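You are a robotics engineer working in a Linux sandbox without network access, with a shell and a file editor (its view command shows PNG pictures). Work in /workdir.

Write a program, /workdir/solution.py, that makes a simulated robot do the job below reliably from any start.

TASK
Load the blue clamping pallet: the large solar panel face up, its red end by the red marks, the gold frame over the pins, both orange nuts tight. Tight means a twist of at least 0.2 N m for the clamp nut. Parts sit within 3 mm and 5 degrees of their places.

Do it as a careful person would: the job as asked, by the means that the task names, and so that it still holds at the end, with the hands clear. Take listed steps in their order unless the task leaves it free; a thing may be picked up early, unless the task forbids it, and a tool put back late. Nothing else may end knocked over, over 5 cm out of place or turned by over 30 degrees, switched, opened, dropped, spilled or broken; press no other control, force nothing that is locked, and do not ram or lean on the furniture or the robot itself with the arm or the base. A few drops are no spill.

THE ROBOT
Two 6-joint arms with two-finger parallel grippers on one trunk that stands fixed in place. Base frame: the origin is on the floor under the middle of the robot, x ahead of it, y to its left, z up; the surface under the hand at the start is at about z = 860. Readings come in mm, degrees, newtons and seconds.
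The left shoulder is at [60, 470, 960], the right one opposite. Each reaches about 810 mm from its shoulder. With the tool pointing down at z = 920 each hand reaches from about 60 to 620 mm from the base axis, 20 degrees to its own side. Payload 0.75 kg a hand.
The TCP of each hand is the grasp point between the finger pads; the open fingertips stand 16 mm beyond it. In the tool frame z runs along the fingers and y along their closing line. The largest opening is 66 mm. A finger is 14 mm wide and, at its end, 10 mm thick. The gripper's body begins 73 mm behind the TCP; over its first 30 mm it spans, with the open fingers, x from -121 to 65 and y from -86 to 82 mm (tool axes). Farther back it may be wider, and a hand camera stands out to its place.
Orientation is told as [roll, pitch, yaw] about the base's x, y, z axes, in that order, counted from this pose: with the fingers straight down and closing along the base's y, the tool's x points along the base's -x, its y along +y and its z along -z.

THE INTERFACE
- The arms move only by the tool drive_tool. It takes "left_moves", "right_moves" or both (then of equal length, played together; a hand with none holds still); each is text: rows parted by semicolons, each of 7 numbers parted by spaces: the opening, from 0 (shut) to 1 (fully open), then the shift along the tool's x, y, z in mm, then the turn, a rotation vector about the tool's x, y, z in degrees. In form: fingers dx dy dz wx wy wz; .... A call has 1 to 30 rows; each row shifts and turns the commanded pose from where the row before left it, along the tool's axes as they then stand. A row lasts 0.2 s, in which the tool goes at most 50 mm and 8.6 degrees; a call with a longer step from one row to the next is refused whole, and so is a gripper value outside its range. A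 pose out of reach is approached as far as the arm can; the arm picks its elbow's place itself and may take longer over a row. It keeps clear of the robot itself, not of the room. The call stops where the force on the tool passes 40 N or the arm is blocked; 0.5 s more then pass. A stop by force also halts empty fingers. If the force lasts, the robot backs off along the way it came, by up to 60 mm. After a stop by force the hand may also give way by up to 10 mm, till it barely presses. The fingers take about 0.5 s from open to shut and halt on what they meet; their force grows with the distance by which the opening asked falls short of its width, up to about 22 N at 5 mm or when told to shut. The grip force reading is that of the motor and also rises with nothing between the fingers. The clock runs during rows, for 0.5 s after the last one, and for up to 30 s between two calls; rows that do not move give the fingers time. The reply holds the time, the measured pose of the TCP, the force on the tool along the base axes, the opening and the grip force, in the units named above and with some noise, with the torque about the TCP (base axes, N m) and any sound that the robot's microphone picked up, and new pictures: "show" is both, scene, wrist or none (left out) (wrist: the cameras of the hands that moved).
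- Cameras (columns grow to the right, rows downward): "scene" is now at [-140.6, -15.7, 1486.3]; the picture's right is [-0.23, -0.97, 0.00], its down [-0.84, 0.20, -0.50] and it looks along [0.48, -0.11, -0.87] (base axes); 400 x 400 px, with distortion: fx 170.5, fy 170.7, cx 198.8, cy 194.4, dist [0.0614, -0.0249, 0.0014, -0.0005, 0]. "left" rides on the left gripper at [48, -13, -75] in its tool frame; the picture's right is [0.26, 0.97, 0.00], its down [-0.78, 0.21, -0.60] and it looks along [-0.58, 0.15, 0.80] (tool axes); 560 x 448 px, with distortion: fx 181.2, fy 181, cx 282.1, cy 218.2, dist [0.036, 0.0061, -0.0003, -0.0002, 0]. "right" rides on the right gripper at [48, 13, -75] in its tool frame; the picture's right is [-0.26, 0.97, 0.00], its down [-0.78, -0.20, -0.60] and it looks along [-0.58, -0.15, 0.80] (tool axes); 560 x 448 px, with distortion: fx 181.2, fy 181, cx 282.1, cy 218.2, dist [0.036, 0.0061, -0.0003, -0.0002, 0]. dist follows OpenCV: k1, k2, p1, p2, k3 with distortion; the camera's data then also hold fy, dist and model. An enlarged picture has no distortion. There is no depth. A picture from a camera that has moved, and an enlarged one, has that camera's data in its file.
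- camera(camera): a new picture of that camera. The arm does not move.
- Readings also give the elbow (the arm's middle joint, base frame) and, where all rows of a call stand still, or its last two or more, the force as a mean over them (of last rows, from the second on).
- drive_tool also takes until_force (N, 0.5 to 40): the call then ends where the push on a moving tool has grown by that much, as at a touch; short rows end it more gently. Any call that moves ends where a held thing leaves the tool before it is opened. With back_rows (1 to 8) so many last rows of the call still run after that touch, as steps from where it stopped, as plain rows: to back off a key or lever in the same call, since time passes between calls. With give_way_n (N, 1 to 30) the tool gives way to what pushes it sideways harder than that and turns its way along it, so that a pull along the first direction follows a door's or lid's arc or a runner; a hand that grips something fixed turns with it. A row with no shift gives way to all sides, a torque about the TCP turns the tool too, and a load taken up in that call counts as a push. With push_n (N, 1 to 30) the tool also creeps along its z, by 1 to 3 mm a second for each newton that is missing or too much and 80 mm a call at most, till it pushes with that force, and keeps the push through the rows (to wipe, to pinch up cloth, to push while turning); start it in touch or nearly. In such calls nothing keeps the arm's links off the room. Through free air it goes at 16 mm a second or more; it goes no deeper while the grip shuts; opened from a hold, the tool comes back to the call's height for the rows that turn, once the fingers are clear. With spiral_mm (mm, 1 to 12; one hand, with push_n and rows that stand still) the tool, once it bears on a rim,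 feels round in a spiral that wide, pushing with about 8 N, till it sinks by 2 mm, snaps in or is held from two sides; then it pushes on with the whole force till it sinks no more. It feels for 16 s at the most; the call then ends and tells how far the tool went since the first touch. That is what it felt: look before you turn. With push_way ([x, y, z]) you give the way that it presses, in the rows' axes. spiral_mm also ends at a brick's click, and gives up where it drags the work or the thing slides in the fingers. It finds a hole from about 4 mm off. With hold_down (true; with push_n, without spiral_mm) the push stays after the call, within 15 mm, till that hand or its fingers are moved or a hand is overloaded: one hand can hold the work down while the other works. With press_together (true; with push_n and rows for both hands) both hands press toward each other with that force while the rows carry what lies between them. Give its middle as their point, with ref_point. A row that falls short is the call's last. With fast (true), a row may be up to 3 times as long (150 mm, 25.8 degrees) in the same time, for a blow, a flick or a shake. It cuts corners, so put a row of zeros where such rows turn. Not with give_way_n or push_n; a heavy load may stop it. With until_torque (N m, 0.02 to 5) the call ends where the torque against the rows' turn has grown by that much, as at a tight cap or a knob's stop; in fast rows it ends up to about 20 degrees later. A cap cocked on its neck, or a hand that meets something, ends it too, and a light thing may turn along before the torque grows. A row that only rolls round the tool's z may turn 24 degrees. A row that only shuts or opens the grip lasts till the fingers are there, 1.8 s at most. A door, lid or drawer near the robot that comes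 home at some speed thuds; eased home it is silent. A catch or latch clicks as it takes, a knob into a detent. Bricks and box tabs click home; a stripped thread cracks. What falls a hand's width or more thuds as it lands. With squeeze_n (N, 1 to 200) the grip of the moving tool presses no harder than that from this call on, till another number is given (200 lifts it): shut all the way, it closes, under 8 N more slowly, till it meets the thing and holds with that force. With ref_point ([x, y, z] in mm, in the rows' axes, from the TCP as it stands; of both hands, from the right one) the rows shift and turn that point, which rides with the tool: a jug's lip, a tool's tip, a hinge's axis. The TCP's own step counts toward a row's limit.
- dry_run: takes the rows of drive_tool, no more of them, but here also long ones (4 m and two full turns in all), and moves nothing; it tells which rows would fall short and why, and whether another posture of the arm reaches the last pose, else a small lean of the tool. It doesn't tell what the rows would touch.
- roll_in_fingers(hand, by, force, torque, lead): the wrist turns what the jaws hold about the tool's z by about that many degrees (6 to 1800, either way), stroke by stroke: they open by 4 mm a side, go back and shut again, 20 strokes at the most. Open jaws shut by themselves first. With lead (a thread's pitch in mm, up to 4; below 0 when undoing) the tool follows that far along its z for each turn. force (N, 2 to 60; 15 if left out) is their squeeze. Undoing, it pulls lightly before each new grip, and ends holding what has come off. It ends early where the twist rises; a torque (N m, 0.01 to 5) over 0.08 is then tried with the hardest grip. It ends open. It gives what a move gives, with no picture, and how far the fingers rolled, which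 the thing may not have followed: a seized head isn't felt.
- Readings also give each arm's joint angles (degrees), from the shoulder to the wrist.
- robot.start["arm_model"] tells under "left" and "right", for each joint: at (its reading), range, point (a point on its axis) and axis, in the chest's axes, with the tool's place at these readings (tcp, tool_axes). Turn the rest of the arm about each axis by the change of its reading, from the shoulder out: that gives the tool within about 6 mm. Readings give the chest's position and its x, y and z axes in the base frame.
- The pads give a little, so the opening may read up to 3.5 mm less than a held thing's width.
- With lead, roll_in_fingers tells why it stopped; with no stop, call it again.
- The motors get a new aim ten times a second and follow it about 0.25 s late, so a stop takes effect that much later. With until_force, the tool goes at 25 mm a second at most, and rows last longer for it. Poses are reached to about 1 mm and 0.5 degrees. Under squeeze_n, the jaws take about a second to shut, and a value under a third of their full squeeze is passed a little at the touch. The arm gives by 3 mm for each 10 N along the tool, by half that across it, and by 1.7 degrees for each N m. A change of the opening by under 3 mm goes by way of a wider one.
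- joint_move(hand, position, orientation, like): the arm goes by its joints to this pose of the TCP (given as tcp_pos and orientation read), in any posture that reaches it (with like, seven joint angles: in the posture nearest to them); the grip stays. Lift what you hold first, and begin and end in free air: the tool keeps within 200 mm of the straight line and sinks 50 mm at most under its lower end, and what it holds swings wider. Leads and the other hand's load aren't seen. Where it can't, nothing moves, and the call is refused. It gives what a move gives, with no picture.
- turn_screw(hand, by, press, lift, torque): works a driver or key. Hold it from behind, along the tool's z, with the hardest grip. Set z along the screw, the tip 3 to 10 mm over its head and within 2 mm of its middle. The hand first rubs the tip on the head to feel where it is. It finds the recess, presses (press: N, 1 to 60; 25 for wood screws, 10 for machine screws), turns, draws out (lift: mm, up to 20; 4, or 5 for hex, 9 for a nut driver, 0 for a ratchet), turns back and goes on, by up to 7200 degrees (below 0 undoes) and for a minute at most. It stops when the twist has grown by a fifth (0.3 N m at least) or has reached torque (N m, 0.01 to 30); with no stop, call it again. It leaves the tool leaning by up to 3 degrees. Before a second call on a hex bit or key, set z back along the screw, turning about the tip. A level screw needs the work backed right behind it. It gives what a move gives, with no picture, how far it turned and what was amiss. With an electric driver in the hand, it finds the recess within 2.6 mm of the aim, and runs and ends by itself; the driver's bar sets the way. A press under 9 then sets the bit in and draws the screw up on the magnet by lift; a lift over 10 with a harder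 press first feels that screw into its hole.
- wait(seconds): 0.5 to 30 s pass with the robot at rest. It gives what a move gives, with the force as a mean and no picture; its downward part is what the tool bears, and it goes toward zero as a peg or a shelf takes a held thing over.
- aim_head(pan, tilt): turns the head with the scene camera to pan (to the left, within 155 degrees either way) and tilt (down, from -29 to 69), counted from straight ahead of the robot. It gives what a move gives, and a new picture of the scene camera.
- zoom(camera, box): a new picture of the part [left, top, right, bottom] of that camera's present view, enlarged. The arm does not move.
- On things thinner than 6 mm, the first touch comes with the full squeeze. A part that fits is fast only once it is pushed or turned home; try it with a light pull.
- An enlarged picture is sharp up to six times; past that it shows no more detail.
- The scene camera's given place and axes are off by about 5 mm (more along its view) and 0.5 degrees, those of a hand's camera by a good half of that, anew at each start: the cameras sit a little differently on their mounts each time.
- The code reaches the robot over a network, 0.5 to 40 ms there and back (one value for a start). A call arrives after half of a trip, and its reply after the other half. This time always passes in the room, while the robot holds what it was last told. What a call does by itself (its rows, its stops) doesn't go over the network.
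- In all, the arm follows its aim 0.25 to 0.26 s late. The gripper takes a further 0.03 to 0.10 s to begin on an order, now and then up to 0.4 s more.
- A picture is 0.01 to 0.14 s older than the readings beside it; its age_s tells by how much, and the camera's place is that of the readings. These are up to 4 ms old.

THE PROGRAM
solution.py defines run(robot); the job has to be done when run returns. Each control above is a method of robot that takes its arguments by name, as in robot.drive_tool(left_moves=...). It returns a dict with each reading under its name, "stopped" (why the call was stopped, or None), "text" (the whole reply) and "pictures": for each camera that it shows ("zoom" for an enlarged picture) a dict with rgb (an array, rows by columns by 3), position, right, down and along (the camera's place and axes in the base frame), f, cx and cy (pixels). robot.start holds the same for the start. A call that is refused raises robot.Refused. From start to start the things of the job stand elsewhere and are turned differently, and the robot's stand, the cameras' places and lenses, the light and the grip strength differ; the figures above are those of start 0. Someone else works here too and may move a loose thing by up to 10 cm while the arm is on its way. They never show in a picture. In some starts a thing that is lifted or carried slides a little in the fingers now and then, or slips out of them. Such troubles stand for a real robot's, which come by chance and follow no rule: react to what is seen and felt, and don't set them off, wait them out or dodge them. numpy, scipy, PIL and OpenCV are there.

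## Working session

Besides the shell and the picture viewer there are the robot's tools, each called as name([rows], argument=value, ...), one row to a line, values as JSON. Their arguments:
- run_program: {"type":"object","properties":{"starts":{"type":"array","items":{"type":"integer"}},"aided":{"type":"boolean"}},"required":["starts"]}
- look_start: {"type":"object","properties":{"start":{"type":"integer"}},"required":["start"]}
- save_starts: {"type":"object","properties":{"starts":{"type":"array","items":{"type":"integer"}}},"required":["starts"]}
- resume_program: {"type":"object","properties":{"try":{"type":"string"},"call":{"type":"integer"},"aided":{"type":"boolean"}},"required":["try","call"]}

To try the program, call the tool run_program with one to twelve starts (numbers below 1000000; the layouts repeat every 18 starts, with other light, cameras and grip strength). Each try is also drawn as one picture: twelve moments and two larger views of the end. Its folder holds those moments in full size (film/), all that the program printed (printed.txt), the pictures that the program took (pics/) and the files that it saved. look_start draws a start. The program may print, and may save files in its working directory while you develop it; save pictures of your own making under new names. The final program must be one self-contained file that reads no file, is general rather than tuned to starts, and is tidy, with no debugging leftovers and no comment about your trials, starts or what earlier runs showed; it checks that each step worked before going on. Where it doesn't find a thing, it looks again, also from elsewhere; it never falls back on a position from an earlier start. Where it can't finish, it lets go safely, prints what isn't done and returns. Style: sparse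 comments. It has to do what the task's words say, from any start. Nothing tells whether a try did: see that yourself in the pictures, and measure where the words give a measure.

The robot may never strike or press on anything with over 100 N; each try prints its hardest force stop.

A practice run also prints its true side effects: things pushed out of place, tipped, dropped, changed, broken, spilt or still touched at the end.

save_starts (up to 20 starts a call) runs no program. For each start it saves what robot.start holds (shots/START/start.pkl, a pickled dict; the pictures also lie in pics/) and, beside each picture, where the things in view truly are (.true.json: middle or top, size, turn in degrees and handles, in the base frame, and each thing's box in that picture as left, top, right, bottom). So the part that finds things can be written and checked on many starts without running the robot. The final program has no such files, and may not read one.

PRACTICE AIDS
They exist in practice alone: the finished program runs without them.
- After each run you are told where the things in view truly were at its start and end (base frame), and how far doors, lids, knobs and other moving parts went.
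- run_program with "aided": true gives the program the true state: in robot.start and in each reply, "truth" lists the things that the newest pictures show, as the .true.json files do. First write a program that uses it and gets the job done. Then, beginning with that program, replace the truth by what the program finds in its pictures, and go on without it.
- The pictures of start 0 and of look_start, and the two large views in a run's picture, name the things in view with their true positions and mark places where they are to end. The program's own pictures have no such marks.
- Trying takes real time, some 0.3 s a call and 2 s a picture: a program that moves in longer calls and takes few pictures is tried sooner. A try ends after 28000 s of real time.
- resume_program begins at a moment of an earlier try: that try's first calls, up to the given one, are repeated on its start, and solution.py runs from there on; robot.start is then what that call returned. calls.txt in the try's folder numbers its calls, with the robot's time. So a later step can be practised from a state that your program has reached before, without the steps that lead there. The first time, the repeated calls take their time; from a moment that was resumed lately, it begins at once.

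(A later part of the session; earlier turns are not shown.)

run_program(starts=[110,114,115,116,118,119,121,122,123,125,127,130])

```text
start 110: the program ran to its end; ended at 674 s after 569 calls; force stops 0; side effects: none; picture: runs/061_start110/film.png
truly, at the start (base frame, mm): clamping pallet middle [501.0, 54.0, 878.0], turned 81.0 degrees; large solar panel middle [494.0, -188.0, 864.0], turned 20.0 degrees; clamp frame middle [350.0, 107.0, 864.0], turned 71.0 degrees; clamp nut middle [343.0, 241.0, 867.0], turned 117.0 degrees; clamp nut middle [410.0, 249.0, 867.0], turned -102.0 degrees; ribbed parts board middle [407.0, -215.0, 867.0], turned -83.0 degrees; stopper switch middle [625.0, 200.0, 924.0], turned to 0.0 degrees (shut 0.0, open 90.0); clamp switch middle [625.0, 145.0, 924.0], turned to 0.0 degrees (shut 0.0, open 90.0); belt switch middle [625.0, 255.0, 924.0], turned to 50.0 degrees (shut 0.0, open 100.0); emergency stop button middle [625.0, -30.0, 939.0], slid to 0.0 (shut 0.0, open 8.0); reset button middle [625.0, 90.0, 917.0], slid to -0.0 (shut 0.0, open 4.0); wiping sponge middle [600.0, -122.0, 871.0]; main switch middle [625.0, 35.0, 923.0], turned to 90.0 degrees (shut 0.0, open 90.0); ink pad middle [603.0, -200.0, 865.0], turned -90.0 degrees; rubber stamp middle [605.0, -262.0, 890.0], turned -2.0 degrees
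truly, at the end (base frame, mm): clamping pallet middle [456.0, 79.0, 878.0], turned 66.0 degrees; large solar panel middle [456.0, 78.0, 879.0], turned 66.0 degrees; clamp frame middle [456.0, 79.0, 885.0], turned 66.0 degrees; clamp nut middle [343.0, 241.0, 867.0], turned 117.0 degrees; clamp nut middle [410.0, 249.0, 867.0], turned -102.0 degrees; reset button middle [625.0, 90.0, 917.0], slid to -0.0 (shut 0.0, open 4.0); main switch middle [625.0, 35.0, 923.0], turned to 90.0 degrees (shut 0.0, open 90.0); clamp switch middle [625.0, 145.0, 924.0], turned to 0.0 degrees (shut 0.0, open 90.0); emergency stop button middle [625.0, -30.0, 939.0], slid to 0.0 (shut 0.0, open 8.0); stopper switch middle [625.0, 200.0, 924.0], turned to 0.0 degrees (shut 0.0, open 90.0); belt switch middle [625.0, 255.0, 924.0], turned to 50.0 degrees (shut 0.0, open 100.0); wiping sponge middle [600.0, -122.0, 871.0]; ribbed parts board middle [407.0, -215.0, 867.0], turned -83.0 degrees; ink pad middle [603.0, -200.0, 865.0], turned -90.0 degrees; solar panel middle [800.0, 70.0, 861.0], turned -82.0 degrees; antistatic brush middle [742.0, -122.0, 869.0], turned 10.0 degrees
truly, parts that move: stopper switch turns from 0 (shut) to 90 (open) degrees: 0 at the start, 0 to 0 on the way, 0 at the end; clamp switch turns from 0 (shut) to 90 (open) degrees: 0 at the start, 0 to 0 on the way, 0 at the end; belt switch turns from 0 (shut) to 100 (open) degrees: 50 at the start, 50 to 50 on the way, 50 at the end; emergency stop button slides from 0 (shut) to 8 (open) mm: 0 at the start, 0 to 0 on the way, 0 at the end; reset button slides from 0 (shut) to 4 (open) mm: -0 at the start, -0 to -0 on the way, -0 at the end; main switch turns from 0 (shut) to 90 (open) degrees: 90 at the start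, 90 to 90 on the way, 90 at the end; test button slides from 0 (shut) to 4 (open) mm: -0 at the start, -0 to -0 on the way, -0 at the end; supplies cupboard door turns from 0 (shut) to 110 (open) degrees: 0 at the start, 0 to 0 on the way, 0 at the end
6 troubles: #90 panel dropped | #146 right arm was stopped: stopped in row 6 (right hand): t | #278 panel dropped | #360 frame dropped || TEST OK

start 114: the program ran to its end; ended at 645 s after 486 calls; force stops 0; side effects: none; picture: runs/061_start114/film.png
truly, at the start (base frame, mm): clamping pallet middle [336.0, 29.0, 878.0], turned 105.0 degrees; large solar panel middle [383.0, -160.0, 875.0], turned 35.0 degrees; clamp frame middle [446.0, 162.0, 864.0], turned 88.0 degrees; clamp nut middle [382.0, 231.0, 867.0], turned 74.0 degrees; clamp nut middle [288.0, 258.0, 867.0], turned 15.0 degrees; ribbed parts board middle [362.0, -202.0, 867.0], turned -101.0 degrees; belt switch middle [575.0, 205.0, 924.0], turned to 50.0 degrees (shut 0.0, open 100.0); stopper switch middle [575.0, 150.0, 924.0], turned to 0.0 degrees (shut 0.0, open 90.0); emergency stop button middle [575.0, -80.0, 939.0], slid to 0.0 (shut 0.0, open 8.0); main switch middle [575.0, -15.0, 923.0], turned to 90.0 degrees (shut 0.0, open 90.0); clamp switch middle [575.0, 95.0, 924.0], turned to 0.0 degrees (shut 0.0, open 90.0); reset button middle [575.0, 40.0, 917.0], slid to -0.0 (shut 0.0, open 4.0); wiping sponge middle [550.0, -172.0, 871.0]; ink pad middle [553.0, -250.0, 865.0], turned -90.0 degrees; rubber stamp middle [555.0, -312.0, 890.0], turned -2.0 degrees
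truly, at the end (base frame, mm): clamping pallet middle [336.0, 27.0, 878.0], turned 105.0 degrees; large solar panel middle [337.0, 27.0, 879.0], turned 105.0 degrees; clamp frame middle [336.0, 27.0, 885.0], turned 105.0 degrees; clamp nut middle [382.0, 231.0, 867.0], turned 74.0 degrees; clamp nut middle [288.0, 258.0, 867.0], turned 15.0 degrees; reset button middle [575.0, 40.0, 917.0], slid to -0.0 (shut 0.0, open 4.0); ribbed parts board middle [359.0, -201.0, 867.0], turned -100.0 degrees; main switch middle [575.0, -15.0, 923.0], turned to 90.0 degrees (shut 0.0, open 90.0); emergency stop button middle [575.0, -80.0, 939.0], slid to 0.0 (shut 0.0, open 8.0); stopper switch middle [575.0, 150.0, 924.0], turned to 0.0 degrees (shut 0.0, open 90.0); belt switch middle [575.0, 205.0, 924.0], turned to 50.0 degrees (shut 0.0, open 100.0); wiping sponge middle [550.0, -172.0, 871.0]; rubber stamp middle [555.0, -312.0, 890.0], turned -2.0 degrees; ink pad middle [553.0, -250.0, 865.0], turned -90.0 degrees; solar panel middle [750.0, 20.0, 861.0], turned -82.0 degrees; antistatic brush middle [692.0, -172.0, 869.0], turned 10.0 degrees
truly, parts that move: belt switch turns from 0 (shut) to 100 (open) degrees: 50 at the start, 50 to 50 on the way, 50 at the end; stopper switch turns from 0 (shut) to 90 (open) degrees: 0 at the start, 0 to 0 on the way, 0 at the end; emergency stop button slides from 0 (shut) to 8 (open) mm: 0 at the start, 0 to 0 on the way, 0 at the end; main switch turns from 0 (shut) to 90 (open) degrees: 90 at the start, 90 to 90 on the way, 90 at the end; clamp switch turns from 0 (shut) to 90 (open) degrees: 0 at the start, 0 to 0 on the way, 0 at the end; reset button slides from 0 (shut) to 4 (open) mm: -0 at the start, -0 to -0 on the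 way, -0 at the end; test button slides from 0 (shut) to 4 (open) mm: -0 at the start, -0 to -0 on the way, -0 at the end
9 troubles: #47 panel dropped | #76 fingers did not get down beside the panel | #151 panel dropped | #191 panel dropped || TEST OK

start 115: the program ran to its end; ended at 613 s after 469 calls; force stops 0; side effects: none; picture: runs/061_start115/film.png
truly, at the start (base frame, mm): clamping pallet middle [323.0, -24.0, 878.0], turned -77.0 degrees; large solar panel middle [471.0, -213.0, 861.0], turned -93.0 degrees; clamp frame middle [399.0, 165.0, 864.0], turned -12.0 degrees; clamp nut middle [346.0, 281.0, 867.0], turned 21.0 degrees; clamp nut middle [409.0, 273.0, 867.0], turned 26.0 degrees; ribbed parts board middle [360.0, -210.0, 867.0], turned -90.0 degrees; belt switch middle [575.0, 205.0, 924.0], turned to 50.0 degrees (shut 0.0, open 100.0); stopper switch middle [575.0, 150.0, 924.0], turned to 0.0 degrees (shut 0.0, open 90.0); emergency stop button middle [575.0, -80.0, 939.0], slid to 0.0 (shut 0.0, open 8.0); clamp switch middle [575.0, 95.0, 924.0], turned to 0.0 degrees (shut 0.0, open 90.0); main switch middle [575.0, -15.0, 923.0], turned to 90.0 degrees (shut 0.0, open 90.0); reset button middle [575.0, 40.0, 917.0], slid to -0.0 (shut 0.0, open 4.0); wiping sponge middle [550.0, -172.0, 871.0]; ink pad middle [553.0, -250.0, 865.0], turned -90.0 degrees; rubber stamp middle [555.0, -312.0, 890.0], turned -2.0 degrees
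truly, at the end (base frame, mm): clamping pallet middle [323.0, -24.0, 878.0], turned -77.0 degrees; large solar panel middle [323.0, -24.0, 879.0], turned -77.0 degrees; clamp frame middle [324.0, -25.0, 885.0], turned -77.0 degrees; clamp nut middle [346.0, 281.0, 867.0], turned 21.0 degrees; clamp nut middle [409.0, 273.0, 867.0], turned 26.0 degrees; ribbed parts board middle [355.0, -210.0, 867.0], turned -90.0 degrees; main switch middle [575.0, -15.0, 923.0], turned to 90.0 degrees (shut 0.0, open 90.0); emergency stop button middle [575.0, -80.0, 939.0], slid to 0.0 (shut 0.0, open 8.0); reset button middle [575.0, 40.0, 917.0], slid to -0.0 (shut 0.0, open 4.0); wiping sponge middle [550.0, -172.0, 871.0]; clamp switch middle [575.0, 95.0, 924.0], turned to 0.0 degrees (shut 0.0, open 90.0); stopper switch middle [575.0, 150.0, 924.0], turned to 0.0 degrees (shut 0.0, open 90.0); ink pad middle [553.0, -250.0, 865.0], turned -90.0 degrees; belt switch middle [575.0, 205.0, 924.0], turned to 50.0 degrees (shut 0.0, open 100.0); rubber stamp middle [555.0, -312.0, 890.0], turned -2.0 degrees; antistatic brush middle [692.0, -172.0, 869.0], turned 10.0 degrees
truly, parts that move: belt switch turns from 0 (shut) to 100 (open) degrees: 50 at the start, 50 to 50 on the way, 50 at the end; stopper switch turns from 0 (shut) to 90 (open) degrees: 0 at the start, 0 to 0 on the way, 0 at the end; emergency stop button slides from 0 (shut) to 8 (open) mm: 0 at the start, 0 to 0 on the way, 0 at the end; clamp switch turns from 0 (shut) to 90 (open) degrees: 0 at the start, 0 to 0 on the way, 0 at the end; main switch turns from 0 (shut) to 90 (open) degrees: 90 at the start, 90 to 90 on the way, 90 at the end; reset button slides from 0 (shut) to 4 (open) mm: -0 at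 the start, -0 to -0 on the way, -0 at the end; test button slides from 0 (shut) to 4 (open) mm: -0 at the start, -0 to -0 on the way, -0 at the end
8 troubles: #43 panel dropped | #75 fingers did not get down beside the panel | #104 fingers did not get down beside the panel | #187 panel dropped || TEST OK

start 116: the program ran to its end; ended at 750 s after 579 calls; force stops 0; side effects: none; picture: runs/061_start116/film.png
truly, at the start (base frame, mm): clamping pallet middle [471.0, -78.0, 878.0], turned -103.0 degrees; large solar panel middle [449.0, -280.0, 869.0], turned 99.0 degrees; clamp frame middle [508.0, 84.0, 864.0], turned -9.0 degrees; clamp nut middle [445.0, 210.0, 867.0], turned 85.0 degrees; ribbed parts board middle [512.0, -289.0, 867.0], turned -67.0 degrees; emergency stop button middle [675.0, -130.0, 939.0], slid to 0.0 (shut 0.0, open 8.0); main switch middle [675.0, -65.0, 923.0], turned to 90.0 degrees (shut 0.0, open 90.0); reset button middle [675.0, -10.0, 917.0], slid to -0.0 (shut 0.0, open 4.0); wiping sponge middle [650.0, -222.0, 871.0]
truly, at the end (base frame, mm): clamping pallet middle [421.0, -22.0, 878.0], turned -58.0 degrees; large solar panel middle [421.0, -22.0, 879.0], turned -58.0 degrees; clamp frame middle [422.0, -23.0, 885.0], turned -57.0 degrees; main switch middle [675.0, -65.0, 923.0], turned to 90.0 degrees (shut 0.0, open 90.0); emergency stop button middle [675.0, -130.0, 939.0], slid to 0.0 (shut 0.0, open 8.0); ribbed parts board middle [514.0, -290.0, 867.0], turned -68.0 degrees; wiping sponge middle [650.0, -222.0, 871.0]; ink pad middle [653.0, -300.0, 865.0], turned -90.0 degrees; rubber stamp middle [655.0, -362.0, 890.0], turned -2.0 degrees; solar panel middle [850.0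, -30.0, 861.0], turned -82.0 degrees; antistatic brush middle [792.0, -222.0, 869.0], turned 10.0 degrees; cracked solar panel middle [850.0, -120.0, 861.0], turned -70.0 degrees
truly, parts that move: emergency stop button slides from 0 (shut) to 8 (open) mm: 0 at the start, 0 to 0 on the way, 0 at the end; main switch turns from 0 (shut) to 90 (open) degrees: 90 at the start, 90 to 90 on the way, 90 at the end; reset button slides from 0 (shut) to 4 (open) mm: -0 at the start, -0 to -0 on the way, -0 at the end; clamp switch turns from 0 (shut) to 90 (open) degrees: 0 at the start, 0 to 0 on the way, 0 at the end; stopper switch turns from 0 (shut) to 90 (open) degrees: 0 at the start, 0 to 0 on the way, 0 at the end; belt switch turns from 0 (shut) to 100 (open) degrees: 50 at the start, 50 to 50 on the way, 50 at the end; supplies cupboard door turns from 0 (shut) to 110 (open) degrees: 0 at the start, 0 to 0 on the way, 0 at the end
7 troubles: #52 panel dropped | #132 panel dropped | #167 panel dropped | #184 panel needs another grip || TEST OK

start 118: the program ran to its end; ended at 774 s after 584 calls; force stops 1, the hardest at 40 N; side effects: none; picture: runs/061_start118/film.png
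truly, at the start (base frame, mm): clamping pallet middle [418.0, 18.0, 878.0], turned -40.0 degrees; large solar panel middle [527.0, -206.0, 861.0], turned 85.0 degrees; clamp frame middle [449.0, 203.0, 864.0], turned 1.0 degrees; clamp nut middle [400.0, 368.0, 867.0], turned -64.0 degrees; clamp nut middle [335.0, 314.0, 867.0], turned 50.0 degrees; ribbed parts board middle [410.0, -160.0, 867.0], turned -90.0 degrees; belt switch middle [625.0, 255.0, 924.0], turned to 50.0 degrees (shut 0.0, open 100.0); stopper switch middle [625.0, 200.0, 924.0], turned to 0.0 degrees (shut 0.0, open 90.0); clamp switch middle [625.0, 145.0, 924.0], turned to 0.0 degrees (shut 0.0, open 90.0); emergency stop button middle [625.0, -30.0, 939.0], slid to 0.0 (shut 0.0, open 8.0); reset button middle [625.0, 90.0, 917.0], slid to -0.0 (shut 0.0, open 4.0); wiping sponge middle [600.0, -122.0, 871.0]; main switch middle [625.0, 35.0, 923.0], turned to 90.0 degrees (shut 0.0, open 90.0); ink pad middle [603.0, -200.0, 865.0], turned -90.0 degrees; rubber stamp middle [605.0, -262.0, 890.0], turned -2.0 degrees
truly, at the end (base frame, mm): clamping pallet middle [394.0, 52.0, 878.0], turned -157.0 degrees; large solar panel middle [394.0, 52.0, 879.0], turned -156.0 degrees; clamp frame middle [394.0, 52.0, 885.0], turned -157.0 degrees; clamp nut middle [400.0, 368.0, 867.0], turned -64.0 degrees; clamp nut middle [335.0, 314.0, 867.0], turned 50.0 degrees; ribbed parts board middle [410.0, -160.0, 867.0], turned -90.0 degrees; emergency stop button middle [625.0, -30.0, 939.0], slid to 0.0 (shut 0.0, open 8.0); clamp switch middle [625.0, 145.0, 924.0], turned to 0.0 degrees (shut 0.0, open 90.0); stopper switch middle [625.0, 200.0, 924.0], turned to 0.0 degrees (shut 0.0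, open 90.0); wiping sponge middle [600.0, -122.0, 871.0]; belt switch middle [625.0, 255.0, 924.0], turned to 50.0 degrees (shut 0.0, open 100.0); ink pad middle [603.0, -200.0, 865.0], turned -90.0 degrees; rubber stamp middle [605.0, -262.0, 890.0], turned -2.0 degrees; antistatic brush middle [742.0, -122.0, 869.0], turned 10.0 degrees; solar panel middle [800.0, 70.0, 861.0], turned -82.0 degrees; cracked solar panel middle [800.0, -20.0, 861.0], turned -70.0 degrees
truly, parts that move: belt switch turns from 0 (shut) to 100 (open) degrees: 50 at the start, 50 to 50 on the way, 50 at the end; stopper switch turns from 0 (shut) to 90 (open) degrees: 0 at the start, 0 to 0 on the way, 0 at the end; clamp switch turns from 0 (shut) to 90 (open) degrees: 0 at the start, 0 to 0 on the way, 0 at the end; emergency stop button slides from 0 (shut) to 8 (open) mm: 0 at the start, 0 to 0 on the way, 0 at the end; reset button slides from 0 (shut) to 4 (open) mm: -0 at the start, -0 to -0 on the way, -0 at the end; main switch turns from 0 (shut) to 90 (open) degrees: 90 at the start, 90 to 90 on the way, 90 at the end; supplies cupboard door turns from 0 (shut) to 110 (open) degrees: 0 at the start, 0 to 0 on the way, 0 at the end; test button slides from 0 (shut) to 4 (open) mm: -0 at the start, -0 to -0 on the way, -0 at the end
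9 troubles: #61 panel is not where it was | #101 panel dropped | #178 panel dropped | #209 panel was not felt || TEST OK

start 119: the program ran to its end; ended at 501 s after 432 calls; force stops 0; side effects: none; picture: runs/061_start119/film.png
truly, at the start (base frame, mm): clamping pallet middle [377.0, 45.0, 878.0], turned -86.0 degrees; large solar panel middle [382.0, -181.0, 865.0], turned 126.0 degrees; clamp frame middle [397.0, 192.0, 864.0], turned -4.0 degrees; clamp nut middle [343.0, 325.0, 867.0], turned 64.0 degrees; clamp nut middle [396.0, 259.0, 867.0], turned -177.0 degrees; ribbed parts board middle [454.0, -143.0, 867.0], turned -88.0 degrees; belt switch middle [625.0, 255.0, 924.0], turned to 50.0 degrees (shut 0.0, open 100.0); stopper switch middle [625.0, 200.0, 924.0], turned to 0.0 degrees (shut 0.0, open 90.0); emergency stop button middle [625.0, -30.0, 939.0], slid to 0.0 (shut 0.0, open 8.0); clamp switch middle [625.0, 145.0, 924.0], turned to 0.0 degrees (shut 0.0, open 90.0); main switch middle [625.0, 35.0, 923.0], turned to 90.0 degrees (shut 0.0, open 90.0); wiping sponge middle [600.0, -122.0, 871.0]; reset button middle [625.0, 90.0, 917.0], slid to -0.0 (shut 0.0, open 4.0); ink pad middle [603.0, -200.0, 865.0], turned -90.0 degrees; rubber stamp middle [605.0, -262.0, 890.0], turned -2.0 degrees
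truly, at the end (base frame, mm): clamping pallet middle [381.0, 44.0, 878.0], turned -86.0 degrees; large solar panel middle [381.0, 45.0, 879.0], turned -86.0 degrees; clamp frame middle [382.0, 44.0, 885.0], turned -86.0 degrees; clamp nut middle [343.0, 325.0, 867.0], turned 64.0 degrees; clamp nut middle [396.0, 259.0, 867.0], turned -177.0 degrees; ribbed parts board middle [454.0, -143.0, 867.0], turned -88.0 degrees; emergency stop button middle [625.0, -30.0, 939.0], slid to 0.0 (shut 0.0, open 8.0); wiping sponge middle [600.0, -122.0, 871.0]; stopper switch middle [625.0, 200.0, 924.0], turned to 0.0 degrees (shut 0.0, open 90.0); belt switch middle [625.0, 255.0, 924.0], turned to 50.0 degrees (shut 0.0, open 100.0); ink pad middle [603.0, -200.0, 865.0], turned -90.0 degrees; rubber stamp middle [605.0, -262.0, 890.0], turned -2.0 degrees; antistatic brush middle [742.0, -122.0, 869.0], turned 10.0 degrees; cracked solar panel middle [800.0, -20.0, 861.0], turned -70.0 degrees; pass bin middle [730.0, -215.0, 877.0], turned -90.0 degrees
truly, parts that move: belt switch turns from 0 (shut) to 100 (open) degrees: 50 at the start, 50 to 50 on the way, 50 at the end; stopper switch turns from 0 (shut) to 90 (open) degrees: 0 at the start, 0 to 0 on the way, 0 at the end; emergency stop button slides from 0 (shut) to 8 (open) mm: 0 at the start, 0 to 0 on the way, 0 at the end; clamp switch turns from 0 (shut) to 90 (open) degrees: 0 at the start, 0 to 0 on the way, 0 at the end; main switch turns from 0 (shut) to 90 (open) degrees: 90 at the start, 90 to 90 on the way, 90 at the end; reset button slides from 0 (shut) to 4 (open) mm: -0 at the start, -0 to -0 on the way, -0 at the end; test button slides from 0 (shut) to 4 (open) mm: -0 at the start, -0 to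 -0 on the way, -0 at the end; supplies cupboard door turns from 0 (shut) to 110 (open) degrees: 0 at the start, 0 to 0 on the way, 0 at the end
6 troubles: #29 panel is not where it was | #70 panel dropped | #116 panel dropped | #158 panel dropped || TEST OK

start 121: the program ran to its end; ended at 535 s after 449 calls; force stops 0; side effects: none; picture: runs/061_start121/film.png
truly, at the start (base frame, mm): clamping pallet middle [373.0, -23.0, 878.0], turned -39.0 degrees; large solar panel middle [379.0, -253.0, 875.0], turned -50.0 degrees; clamp frame middle [369.0, 163.0, 864.0], turned 166.0 degrees; clamp nut middle [354.0, 253.0, 867.0], turned -78.0 degrees; clamp nut middle [446.0, 257.0, 867.0], turned -7.0 degrees; belt switch middle [575.0, 205.0, 924.0], turned to 50.0 degrees (shut 0.0, open 100.0); stopper switch middle [575.0, 150.0, 924.0], turned to 0.0 degrees (shut 0.0, open 90.0); ribbed parts board middle [394.0, -236.0, 867.0], turned -85.0 degrees; clamp switch middle [575.0, 95.0, 924.0], turned to 0.0 degrees (shut 0.0, open 90.0); emergency stop button middle [575.0, -80.0, 939.0], slid to 0.0 (shut 0.0, open 8.0); main switch middle [575.0, -15.0, 923.0], turned to 90.0 degrees (shut 0.0, open 90.0); reset button middle [575.0, 40.0, 917.0], slid to -0.0 (shut 0.0, open 4.0); wiping sponge middle [550.0, -172.0, 871.0]; ink pad middle [553.0, -250.0, 865.0], turned -90.0 degrees; rubber stamp middle [555.0, -312.0, 890.0], turned -2.0 degrees
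truly, at the end (base frame, mm): clamping pallet middle [334.0, 26.0, 878.0], turned -144.0 degrees; large solar panel middle [333.0, 26.0, 879.0], turned -144.0 degrees; clamp frame middle [333.0, 25.0, 885.0], turned -144.0 degrees; clamp nut middle [354.0, 253.0, 867.0], turned -78.0 degrees; clamp nut middle [446.0, 257.0, 867.0], turned -7.0 degrees; main switch middle [575.0, -15.0, 923.0], turned to 90.0 degrees (shut 0.0, open 90.0); clamp switch middle [575.0, 95.0, 924.0], turned to 0.0 degrees (shut 0.0, open 90.0); emergency stop button middle [575.0, -80.0, 939.0], slid to 0.0 (shut 0.0, open 8.0); stopper switch middle [575.0, 150.0, 924.0], turned to 0.0 degrees (shut 0.0, open 90.0); ribbed parts board middle [394.0, -236.0, 867.0], turned -85.0 degrees; wiping sponge middle [550.0, -172.0, 871.0]; belt switch middle [575.0, 205.0, 924.0], turned to 50.0 degrees (shut 0.0, open 100.0); rubber stamp middle [555.0, -312.0, 890.0], turned -2.0 degrees; ink pad middle [553.0, -250.0, 865.0], turned -90.0 degrees; solar panel middle [750.0, 20.0, 861.0], turned -82.0 degrees; antistatic brush middle [692.0, -172.0, 869.0], turned 10.0 degrees
truly, parts that move: belt switch turns from 0 (shut) to 100 (open) degrees: 50 at the start, 50 to 50 on the way, 50 at the end; stopper switch turns from 0 (shut) to 90 (open) degrees: 0 at the start, 0 to 0 on the way, 0 at the end; clamp switch turns from 0 (shut) to 90 (open) degrees: 0 at the start, 0 to 0 on the way, 0 at the end; emergency stop button slides from 0 (shut) to 8 (open) mm: 0 at the start, 0 to 0 on the way, 0 at the end; main switch turns from 0 (shut) to 90 (open) degrees: 90 at the start, 90 to 90 on the way, 90 at the end; reset button slides from 0 (shut) to 4 (open) mm: -0 at the start, -0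 to -0 on the way, -0 at the end; test button slides from 0 (shut) to 4 (open) mm: -0 at the start, -0 to -0 on the way, -0 at the end; supplies cupboard door turns from 0 (shut) to 110 (open) degrees: 0 at the start, 0 to 0 on the way, 0 at the end
6 troubles: #51 panel dropped | #93 panel dropped | #142 panel is not where it was | #181 right arm was stopped: stopped in row 9 (right hand): t || TEST OK

start 122: the program ran to its end; ended at 675 s after 478 calls; force stops 0; side effects: none; picture: runs/061_start122/film.png
truly, at the start (base frame, mm): clamping pallet middle [389.0, 36.0, 878.0], turned 106.0 degrees; large solar panel middle [399.0, -192.0, 864.0], turned -99.0 degrees; clamp frame middle [356.0, 230.0, 864.0], turned -130.0 degrees; clamp nut middle [454.0, 384.0, 867.0], turned 73.0 degrees; clamp nut middle [466.0, 239.0, 867.0], turned -75.0 degrees; ribbed parts board middle [325.0, -190.0, 867.0], turned -83.0 degrees; emergency stop button middle [575.0, -30.0, 939.0], slid to 0.0 (shut 0.0, open 8.0); main switch middle [575.0, 35.0, 923.0], turned to 90.0 degrees (shut 0.0, open 90.0); wiping sponge middle [550.0, -122.0, 871.0]; reset button middle [575.0, 90.0, 917.0], slid to -0.0 (shut 0.0, open 4.0); stopper switch middle [575.0, 200.0, 924.0], turned to 0.0 degrees (shut 0.0, open 90.0); ink pad middle [553.0, -200.0, 865.0], turned -90.0 degrees; belt switch middle [575.0, 255.0, 924.0], turned to 50.0 degrees (shut 0.0, open 100.0); clamp switch middle [575.0, 145.0, 924.0], turned to 0.0 degrees (shut 0.0, open 90.0); rubber stamp middle [555.0, -262.0, 890.0], turned -2.0 degrees
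truly, at the end (base frame, mm): clamping pallet middle [398.0, 94.0, 878.0], turned 58.0 degrees; large solar panel middle [398.0, 94.0, 879.0], turned 58.0 degrees; clamp frame middle [397.0, 94.0, 885.0], turned 58.0 degrees; clamp nut middle [454.0, 384.0, 867.0], turned 73.0 degrees; clamp nut middle [466.0, 239.0, 867.0], turned -75.0 degrees; reset button middle [575.0, 90.0, 917.0], slid to -0.0 (shut 0.0, open 4.0); clamp switch middle [575.0, 145.0, 924.0], turned to 0.0 degrees (shut 0.0, open 90.0); main switch middle [575.0, 35.0, 923.0], turned to 90.0 degrees (shut 0.0, open 90.0); stopper switch middle [575.0, 200.0, 924.0], turned to 0.0 degrees (shut 0.0, open 90.0); emergency stop button middle [575.0, -30.0, 939.0], slid to 0.0 (shut 0.0, open 8.0); belt switch middle [575.0, 255.0, 924.0], turned to 50.0 degrees (shut 0.0, open 100.0); wiping sponge middle [550.0, -122.0, 871.0]; ribbed parts board middle [325.0, -190.0, 867.0], turned -83.0 degrees; ink pad middle [553.0, -200.0, 865.0], turned -90.0 degrees; solar panel middle [750.0, 70.0, 861.0], turned -82.0 degrees; rubber stamp middle [555.0, -262.0, 890.0], turned -2.0 degrees
truly, parts that move: emergency stop button slides from 0 (shut) to 8 (open) mm: 0 at the start, 0 to 0 on the way, 0 at the end; main switch turns from 0 (shut) to 90 (open) degrees: 90 at the start, 90 to 90 on the way, 90 at the end; reset button slides from 0 (shut) to 4 (open) mm: -0 at the start, -0 to -0 on the way, -0 at the end; stopper switch turns from 0 (shut) to 90 (open) degrees: 0 at the start, 0 to 0 on the way, 0 at the end; belt switch turns from 0 (shut) to 100 (open) degrees: 50 at the start, 50 to 50 on the way, 50 at the end; clamp switch turns from 0 (shut) to 90 (open) degrees: 0 at the start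, 0 to 0 on the way, 0 at the end; test button slides from 0 (shut) to 4 (open) mm: -0 at the start, -0 to -0 on the way, -0 at the end
6 troubles: #86 panel dropped | #180 panel dropped | #226 panel dropped | #297 fingers did not get down beside the panel || TEST OK

start 123: the program ran to its end; ended at 710 s after 547 calls; force stops 0; side effects: none; picture: runs/061_start123/film.png
truly, at the start (base frame, mm): clamping pallet middle [401.0, -69.0, 878.0], turned 64.0 degrees; large solar panel middle [340.0, -280.0, 866.0], turned 66.0 degrees; clamp frame middle [386.0, 104.0, 864.0], turned 14.0 degrees; clamp nut middle [265.0, 230.0, 867.0], turned 162.0 degrees; clamp nut middle [455.0, 251.0, 867.0], turned 51.0 degrees; belt switch middle [575.0, 155.0, 924.0], turned to 50.0 degrees (shut 0.0, open 100.0); stopper switch middle [575.0, 100.0, 924.0], turned to 0.0 degrees (shut 0.0, open 90.0); clamp switch middle [575.0, 45.0, 924.0], turned to 0.0 degrees (shut 0.0, open 90.0); ribbed parts board middle [393.0, -298.0, 867.0], turned -114.0 degrees; reset button middle [575.0, -10.0, 917.0], slid to -0.0 (shut 0.0, open 4.0); emergency stop button middle [575.0, -130.0, 939.0], slid to 0.0 (shut 0.0, open 8.0); main switch middle [575.0, -65.0, 923.0], turned to 90.0 degrees (shut 0.0, open 90.0); wiping sponge middle [550.0, -222.0, 871.0]; ink pad middle [553.0, -300.0, 865.0], turned -90.0 degrees
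truly, at the end (base frame, mm): clamping pallet middle [361.0, -8.0, 878.0], turned 19.0 degrees; large solar panel middle [362.0, -8.0, 879.0], turned 19.0 degrees; clamp frame middle [361.0, -8.0, 885.0], turned 19.0 degrees; clamp nut middle [265.0, 230.0, 867.0], turned 162.0 degrees; clamp nut middle [455.0, 251.0, 867.0], turned 51.0 degrees; clamp switch middle [575.0, 45.0, 924.0], turned to 0.0 degrees (shut 0.0, open 90.0); main switch middle [575.0, -65.0, 923.0], turned to 90.0 degrees (shut 0.0, open 90.0); stopper switch middle [575.0, 100.0, 924.0], turned to 0.0 degrees (shut 0.0, open 90.0); emergency stop button middle [575.0, -130.0, 939.0], slid to 0.0 (shut 0.0, open 8.0); belt switch middle [575.0, 155.0, 924.0], turned to 50.0 degrees (shut 0.0, open 100.0); ribbed parts board middle [393.0, -298.0, 867.0], turned -114.0 degrees; wiping sponge middle [550.0, -222.0, 871.0]; rubber stamp middle [555.0, -362.0, 890.0], turned -2.0 degrees; ink pad middle [553.0, -300.0, 865.0], turned -90.0 degrees; solar panel middle [750.0, -30.0, 861.0], turned -82.0 degrees; antistatic brush middle [692.0, -222.0, 869.0], turned 10.0 degrees
truly, parts that move: belt switch turns from 0 (shut) to 100 (open) degrees: 50 at the start, 50 to 50 on the way, 50 at the end; stopper switch turns from 0 (shut) to 90 (open) degrees: 0 at the start, 0 to 0 on the way, 0 at the end; clamp switch turns from 0 (shut) to 90 (open) degrees: 0 at the start, 0 to 0 on the way, 0 at the end; reset button slides from 0 (shut) to 4 (open) mm: -0 at the start, -0 to -0 on the way, -0 at the end; emergency stop button slides from 0 (shut) to 8 (open) mm: 0 at the start, 0 to 0 on the way, 0 at the end; main switch turns from 0 (shut) to 90 (open) degrees: 90 at the start, 90 to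 90 on the way, 90 at the end; test button slides from 0 (shut) to 4 (open) mm: -0 at the start, -0 to -0 on the way, -0 at the end
7 troubles: #91 panel dropped | #148 fingers did not get down beside the panel | #188 panel dropped | #261 panel dropped || TEST OK

start 125: the program ran to its end; ended at 894 s after 704 calls; force stops 0; side effects: none; picture: runs/061_start125/film.png
truly, at the start (base frame, mm): clamping pallet middle [426.0, 0.0, 878.0], turned -89.0 degrees; large solar panel middle [510.0, -144.0, 861.0], turned 102.0 degrees; clamp frame middle [411.0, 193.0, 864.0], turned -93.0 degrees; clamp nut middle [398.0, 346.0, 867.0], turned 97.0 degrees; clamp nut middle [480.0, 262.0, 867.0], turned 179.0 degrees; ribbed parts board middle [410.0, -210.0, 867.0], turned -90.0 degrees; belt switch middle [625.0, 205.0, 924.0], turned to 50.0 degrees (shut 0.0, open 100.0); stopper switch middle [625.0, 150.0, 924.0], turned to 0.0 degrees (shut 0.0, open 90.0); clamp switch middle [625.0, 95.0, 924.0], turned to 0.0 degrees (shut 0.0, open 90.0); emergency stop button middle [625.0, -80.0, 939.0], slid to 0.0 (shut 0.0, open 8.0); main switch middle [625.0, -15.0, 923.0], turned to 90.0 degrees (shut 0.0, open 90.0); reset button middle [625.0, 40.0, 917.0], slid to -0.0 (shut 0.0, open 4.0); wiping sponge middle [600.0, -172.0, 871.0]; ink pad middle [603.0, -250.0, 865.0], turned -90.0 degrees
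truly, at the end (base frame, mm): clamping pallet middle [333.0, 16.0, 878.0], turned -90.0 degrees; large solar panel middle [333.0, 16.0, 879.0], turned -90.0 degrees; clamp frame middle [332.0, 16.0, 885.0], turned -90.0 degrees; clamp nut middle [398.0, 346.0, 867.0], turned 97.0 degrees; clamp nut middle [480.0, 262.0, 867.0], turned 179.0 degrees; ribbed parts board middle [411.0, -210.0, 867.0], turned -91.0 degrees; main switch middle [625.0, -15.0, 923.0], turned to 90.0 degrees (shut 0.0, open 90.0); emergency stop button middle [625.0, -80.0, 939.0], slid to 0.0 (shut 0.0, open 8.0); stopper switch middle [625.0, 150.0, 924.0], turned to 0.0 degrees (shut 0.0, open 90.0); wiping sponge middle [600.0, -172.0, 871.0]; belt switch middle [625.0, 205.0, 924.0], turned to 50.0 degrees (shut 0.0, open 100.0); rubber stamp middle [605.0, -312.0, 890.0], turned -2.0 degrees; ink pad middle [603.0, -250.0, 865.0], turned -90.0 degrees
truly, parts that move: belt switch turns from 0 (shut) to 100 (open) degrees: 50 at the start, 50 to 50 on the way, 50 at the end; stopper switch turns from 0 (shut) to 90 (open) degrees: 0 at the start, 0 to 0 on the way, 0 at the end; clamp switch turns from 0 (shut) to 90 (open) degrees: 0 at the start, 0 to 0 on the way, 0 at the end; emergency stop button slides from 0 (shut) to 8 (open) mm: 0 at the start, 0 to 0 on the way, 0 at the end; main switch turns from 0 (shut) to 90 (open) degrees: 90 at the start, 90 to 90 on the way, 90 at the end; reset button slides from 0 (shut) to 4 (open) mm: -0 at the start, -0 to -0 on the way, -0 at the end; supplies cupboard door turns from 0 (shut) to 110 (open) degrees: 0 at the start, 0 to 0 on the way, 0 at the end; test button slides from 0 (shut) to 4 (open) mm: -0 at the start, -0 to -0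 on the way, -0 at the end
10 troubles: #91 panel dropped | #175 panel dropped | #214 panel dropped | #397 left arm was stopped: stopped in row 3 (left hand): the || TEST OK

start 127: the program ran to its end; ended at 1084 s after 803 calls; force stops 0; side effects: none; picture: runs/061_start127/film.png
truly, at the start (base frame, mm): clamping pallet middle [426.0, 39.0, 878.0], turned -78.0 degrees; large solar panel middle [403.0, -198.0, 872.0], turned 76.0 degrees; clamp frame middle [551.0, 50.0, 864.0], turned 79.0 degrees; clamp nut middle [447.0, 208.0, 867.0], turned -37.0 degrees; clamp nut middle [573.0, 273.0, 867.0], turned -64.0 degrees; ribbed parts board middle [453.0, -185.0, 867.0], turned -116.0 degrees; emergency stop button middle [675.0, -30.0, 939.0], slid to 0.0 (shut 0.0, open 8.0); wiping sponge middle [650.0, -122.0, 871.0]; main switch middle [675.0, 35.0, 923.0], turned to 90.0 degrees (shut 0.0, open 90.0); stopper switch middle [675.0, 200.0, 924.0], turned to 0.0 degrees (shut 0.0, open 90.0); ink pad middle [653.0, -200.0, 865.0], turned -90.0 degrees; clamp switch middle [675.0, 145.0, 924.0], turned to 0.0 degrees (shut 0.0, open 90.0); belt switch middle [675.0, 255.0, 924.0], turned to 50.0 degrees (shut 0.0, open 100.0)
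truly, at the end (base frame, mm): clamping pallet middle [403.0, 103.0, 878.0], turned -108.0 degrees; large solar panel middle [403.0, 104.0, 879.0], turned -108.0 degrees; clamp frame middle [404.0, 102.0, 885.0], turned -108.0 degrees; clamp nut middle [447.0, 208.0, 867.0], turned -37.0 degrees; clamp nut middle [573.0, 273.0, 867.0], turned -64.0 degrees; reset button middle [675.0, 90.0, 917.0], slid to -0.0 (shut 0.0, open 4.0); clamp switch middle [675.0, 145.0, 924.0], turned to 0.0 degrees (shut 0.0, open 90.0); main switch middle [675.0, 35.0, 923.0], turned to 90.0 degrees (shut 0.0, open 90.0); stopper switch middle [675.0, 200.0, 924.0], turned to 0.0 degrees (shut 0.0, open 90.0); ribbed parts board middle [454.0, -183.0, 867.0], turned -116.0 degrees; emergency stop button middle [675.0, -30.0, 939.0], slid to 0.0 (shut 0.0, open 8.0); belt switch middle [675.0, 255.0, 924.0], turned to 50.0 degrees (shut 0.0, open 100.0); wiping sponge middle [650.0, -122.0, 871.0]; ink pad middle [653.0, -200.0, 865.0], turned -90.0 degrees; rubber stamp middle [655.0, -262.0, 890.0], turned -2.0 degrees
truly, parts that move: emergency stop button slides from 0 (shut) to 8 (open) mm: 0 at the start, 0 to 0 on the way, 0 at the end; main switch turns from 0 (shut) to 90 (open) degrees: 90 at the start, 90 to 90 on the way, 90 at the end; stopper switch turns from 0 (shut) to 90 (open) degrees: 0 at the start, 0 to 0 on the way, 0 at the end; clamp switch turns from 0 (shut) to 90 (open) degrees: 0 at the start, 0 to 0 on the way, 0 at the end; belt switch turns from 0 (shut) to 100 (open) degrees: 50 at the start, 50 to 50 on the way, 50 at the end; reset button slides from 0 (shut) to 4 (open) mm: -0 at the start, -0 to -0 on the way, -0 at the end; test button slides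 from 0 (shut) to 4 (open) mm: -0 at the start, -0 to -0 on the way, -0 at the end; supplies cupboard door turns from 0 (shut) to 110 (open) degrees: 0 at the start, 0 to 0 on the way, 0 at the end
6 troubles: #46 panel dropped | #168 panel dropped | #320 panel dropped | #619 frame dropped || TEST OK

start 130: the program ran to its end; ended at 666 s after 524 calls; force stops 0; side effects: none; picture: runs/061_start130/film.png
truly, at the start (base frame, mm): clamping pallet middle [552.0, -3.0, 878.0], turned -124.0 degrees; large solar panel middle [457.0, -212.0, 871.0], turned -21.0 degrees; clamp frame middle [565.0, 171.0, 864.0], turned 179.0 degrees; clamp nut middle [489.0, 254.0, 867.0], turned 125.0 degrees; clamp nut middle [423.0, 270.0, 867.0], turned -144.0 degrees; ribbed parts board middle [504.0, -215.0, 867.0], turned -88.0 degrees
truly, at the end (base frame, mm): clamping pallet middle [463.0, 67.0, 878.0], turned 176.0 degrees; large solar panel middle [463.0, 68.0, 879.0], turned 176.0 degrees; clamp frame middle [463.0, 67.0, 885.0], turned 176.0 degrees; clamp nut middle [489.0, 254.0, 867.0], turned 125.0 degrees; clamp nut middle [423.0, 270.0, 867.0], turned -144.0 degrees; clamp switch middle [725.0, 95.0, 924.0], turned to 0.0 degrees (shut 0.0, open 90.0); reset button middle [725.0, 40.0, 917.0], slid to -0.0 (shut 0.0, open 4.0); main switch middle [725.0, -15.0, 923.0], turned to 90.0 degrees (shut 0.0, open 90.0); stopper switch middle [725.0, 150.0, 924.0], turned to 0.0 degrees (shut 0.0, open 90.0); ribbed parts board middle [499.0, -221.0, 867.0], turned -87.0 degrees; belt switch middle [725.0, 205.0, 924.0], turned to 50.0 degrees (shut 0.0, open 100.0); emergency stop button middle [725.0, -80.0, 939.0], slid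 to 0.0 (shut 0.0, open 8.0); wiping sponge middle [700.0, -172.0, 871.0]; ink pad middle [703.0, -250.0, 865.0], turned -90.0 degrees; solar panel middle [900.0, 20.0, 861.0], turned -82.0 degrees
truly, parts that move: emergency stop button slides from 0 (shut) to 8 (open) mm: 0 at the start, 0 to 0 on the way, 0 at the end; main switch turns from 0 (shut) to 90 (open) degrees: 90 at the start, 90 to 90 on the way, 90 at the end; reset button slides from 0 (shut) to 4 (open) mm: -0 at the start, -0 to -0 on the way, -0 at the end; clamp switch turns from 0 (shut) to 90 (open) degrees: 0 at the start, 0 to 0 on the way, 0 at the end; stopper switch turns from 0 (shut) to 90 (open) degrees: 0 at the start, 0 to 0 on the way, 0 at the end; belt switch turns from 0 (shut) to 100 (open) degrees: 50 at the start, 50 to 50 on the way, 50 at the end; supplies cupboard door turns from 0 (shut) to 110 (open) degrees: 0 at the start, 0 to 0 on the way, 0 at the end; test button slides from 0 (shut) to 4 (open) mm: -0 at the start, -0 to -0 on the way, -0 at the end
5 troubles: #51 panel dropped | #185 panel dropped | #224 panel dropped | #352 frame dropped || TEST OK
```

```bash
cd /workdir && ls && cat build.sh && wc -l src/*.py solution.py && ls runs | tail -15
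```

```text
__pycache__
ba.py
ba2.py
ba3.py
build.sh
dv.py
ed.py
jl.py
kin.py
lag.py
lay.py
lg.sh
map.py
mont.py
pics
pl.py
refine.py
rf.py
runs
s2.py
s3.py
sa.py
sb.py
sb2.py
sh2.py
shots
show.py
sim.py
solution.py
src
start0
sv.py
sysid.py
t1.py
t2.py
t3.py
tab.py
tb.py
tc.py
tmp
tn.py
tr.py
tt.py
tw.py
tz.py
#!/bin/bash
cd /workdir
case "$1" in
final) cat src/a_geom.py src/b_vision.py src/c_arm.py src/d_*.py | grep -v '# dev$' > solution.py;;
exp) cat src/a_geom.py src/b_vision.py src/c_arm.py src/dev_note.py $(ls src/d_*.py 2>/dev/null) src/exp.py src/z_log.py > solution.py;;
*) cat src/a_geom.py src/b_vision.py src/c_arm.py src/dev_note.py src/d_*.py src/z_log.py > solution.py;;
esac
python3 -m py_compile solution.py
   106 src/a_geom.py
   306 src/b_vision.py
   286 src/c_arm.py
   220 src/d_1_scene.py
   237 src/d_2_plan.py
   614 src/d_3_job.py
    19 src/dev_note.py
    44 src/exp.py
    28 src/z_log.py
  1860 solution.py
  3720 total
060_start120
060_start124
060_start165
061_start110
061_start114
061_start115
061_start116
061_start118
061_start119
061_start121
061_start122
061_start123
061_start125
061_start127
061_start130
```

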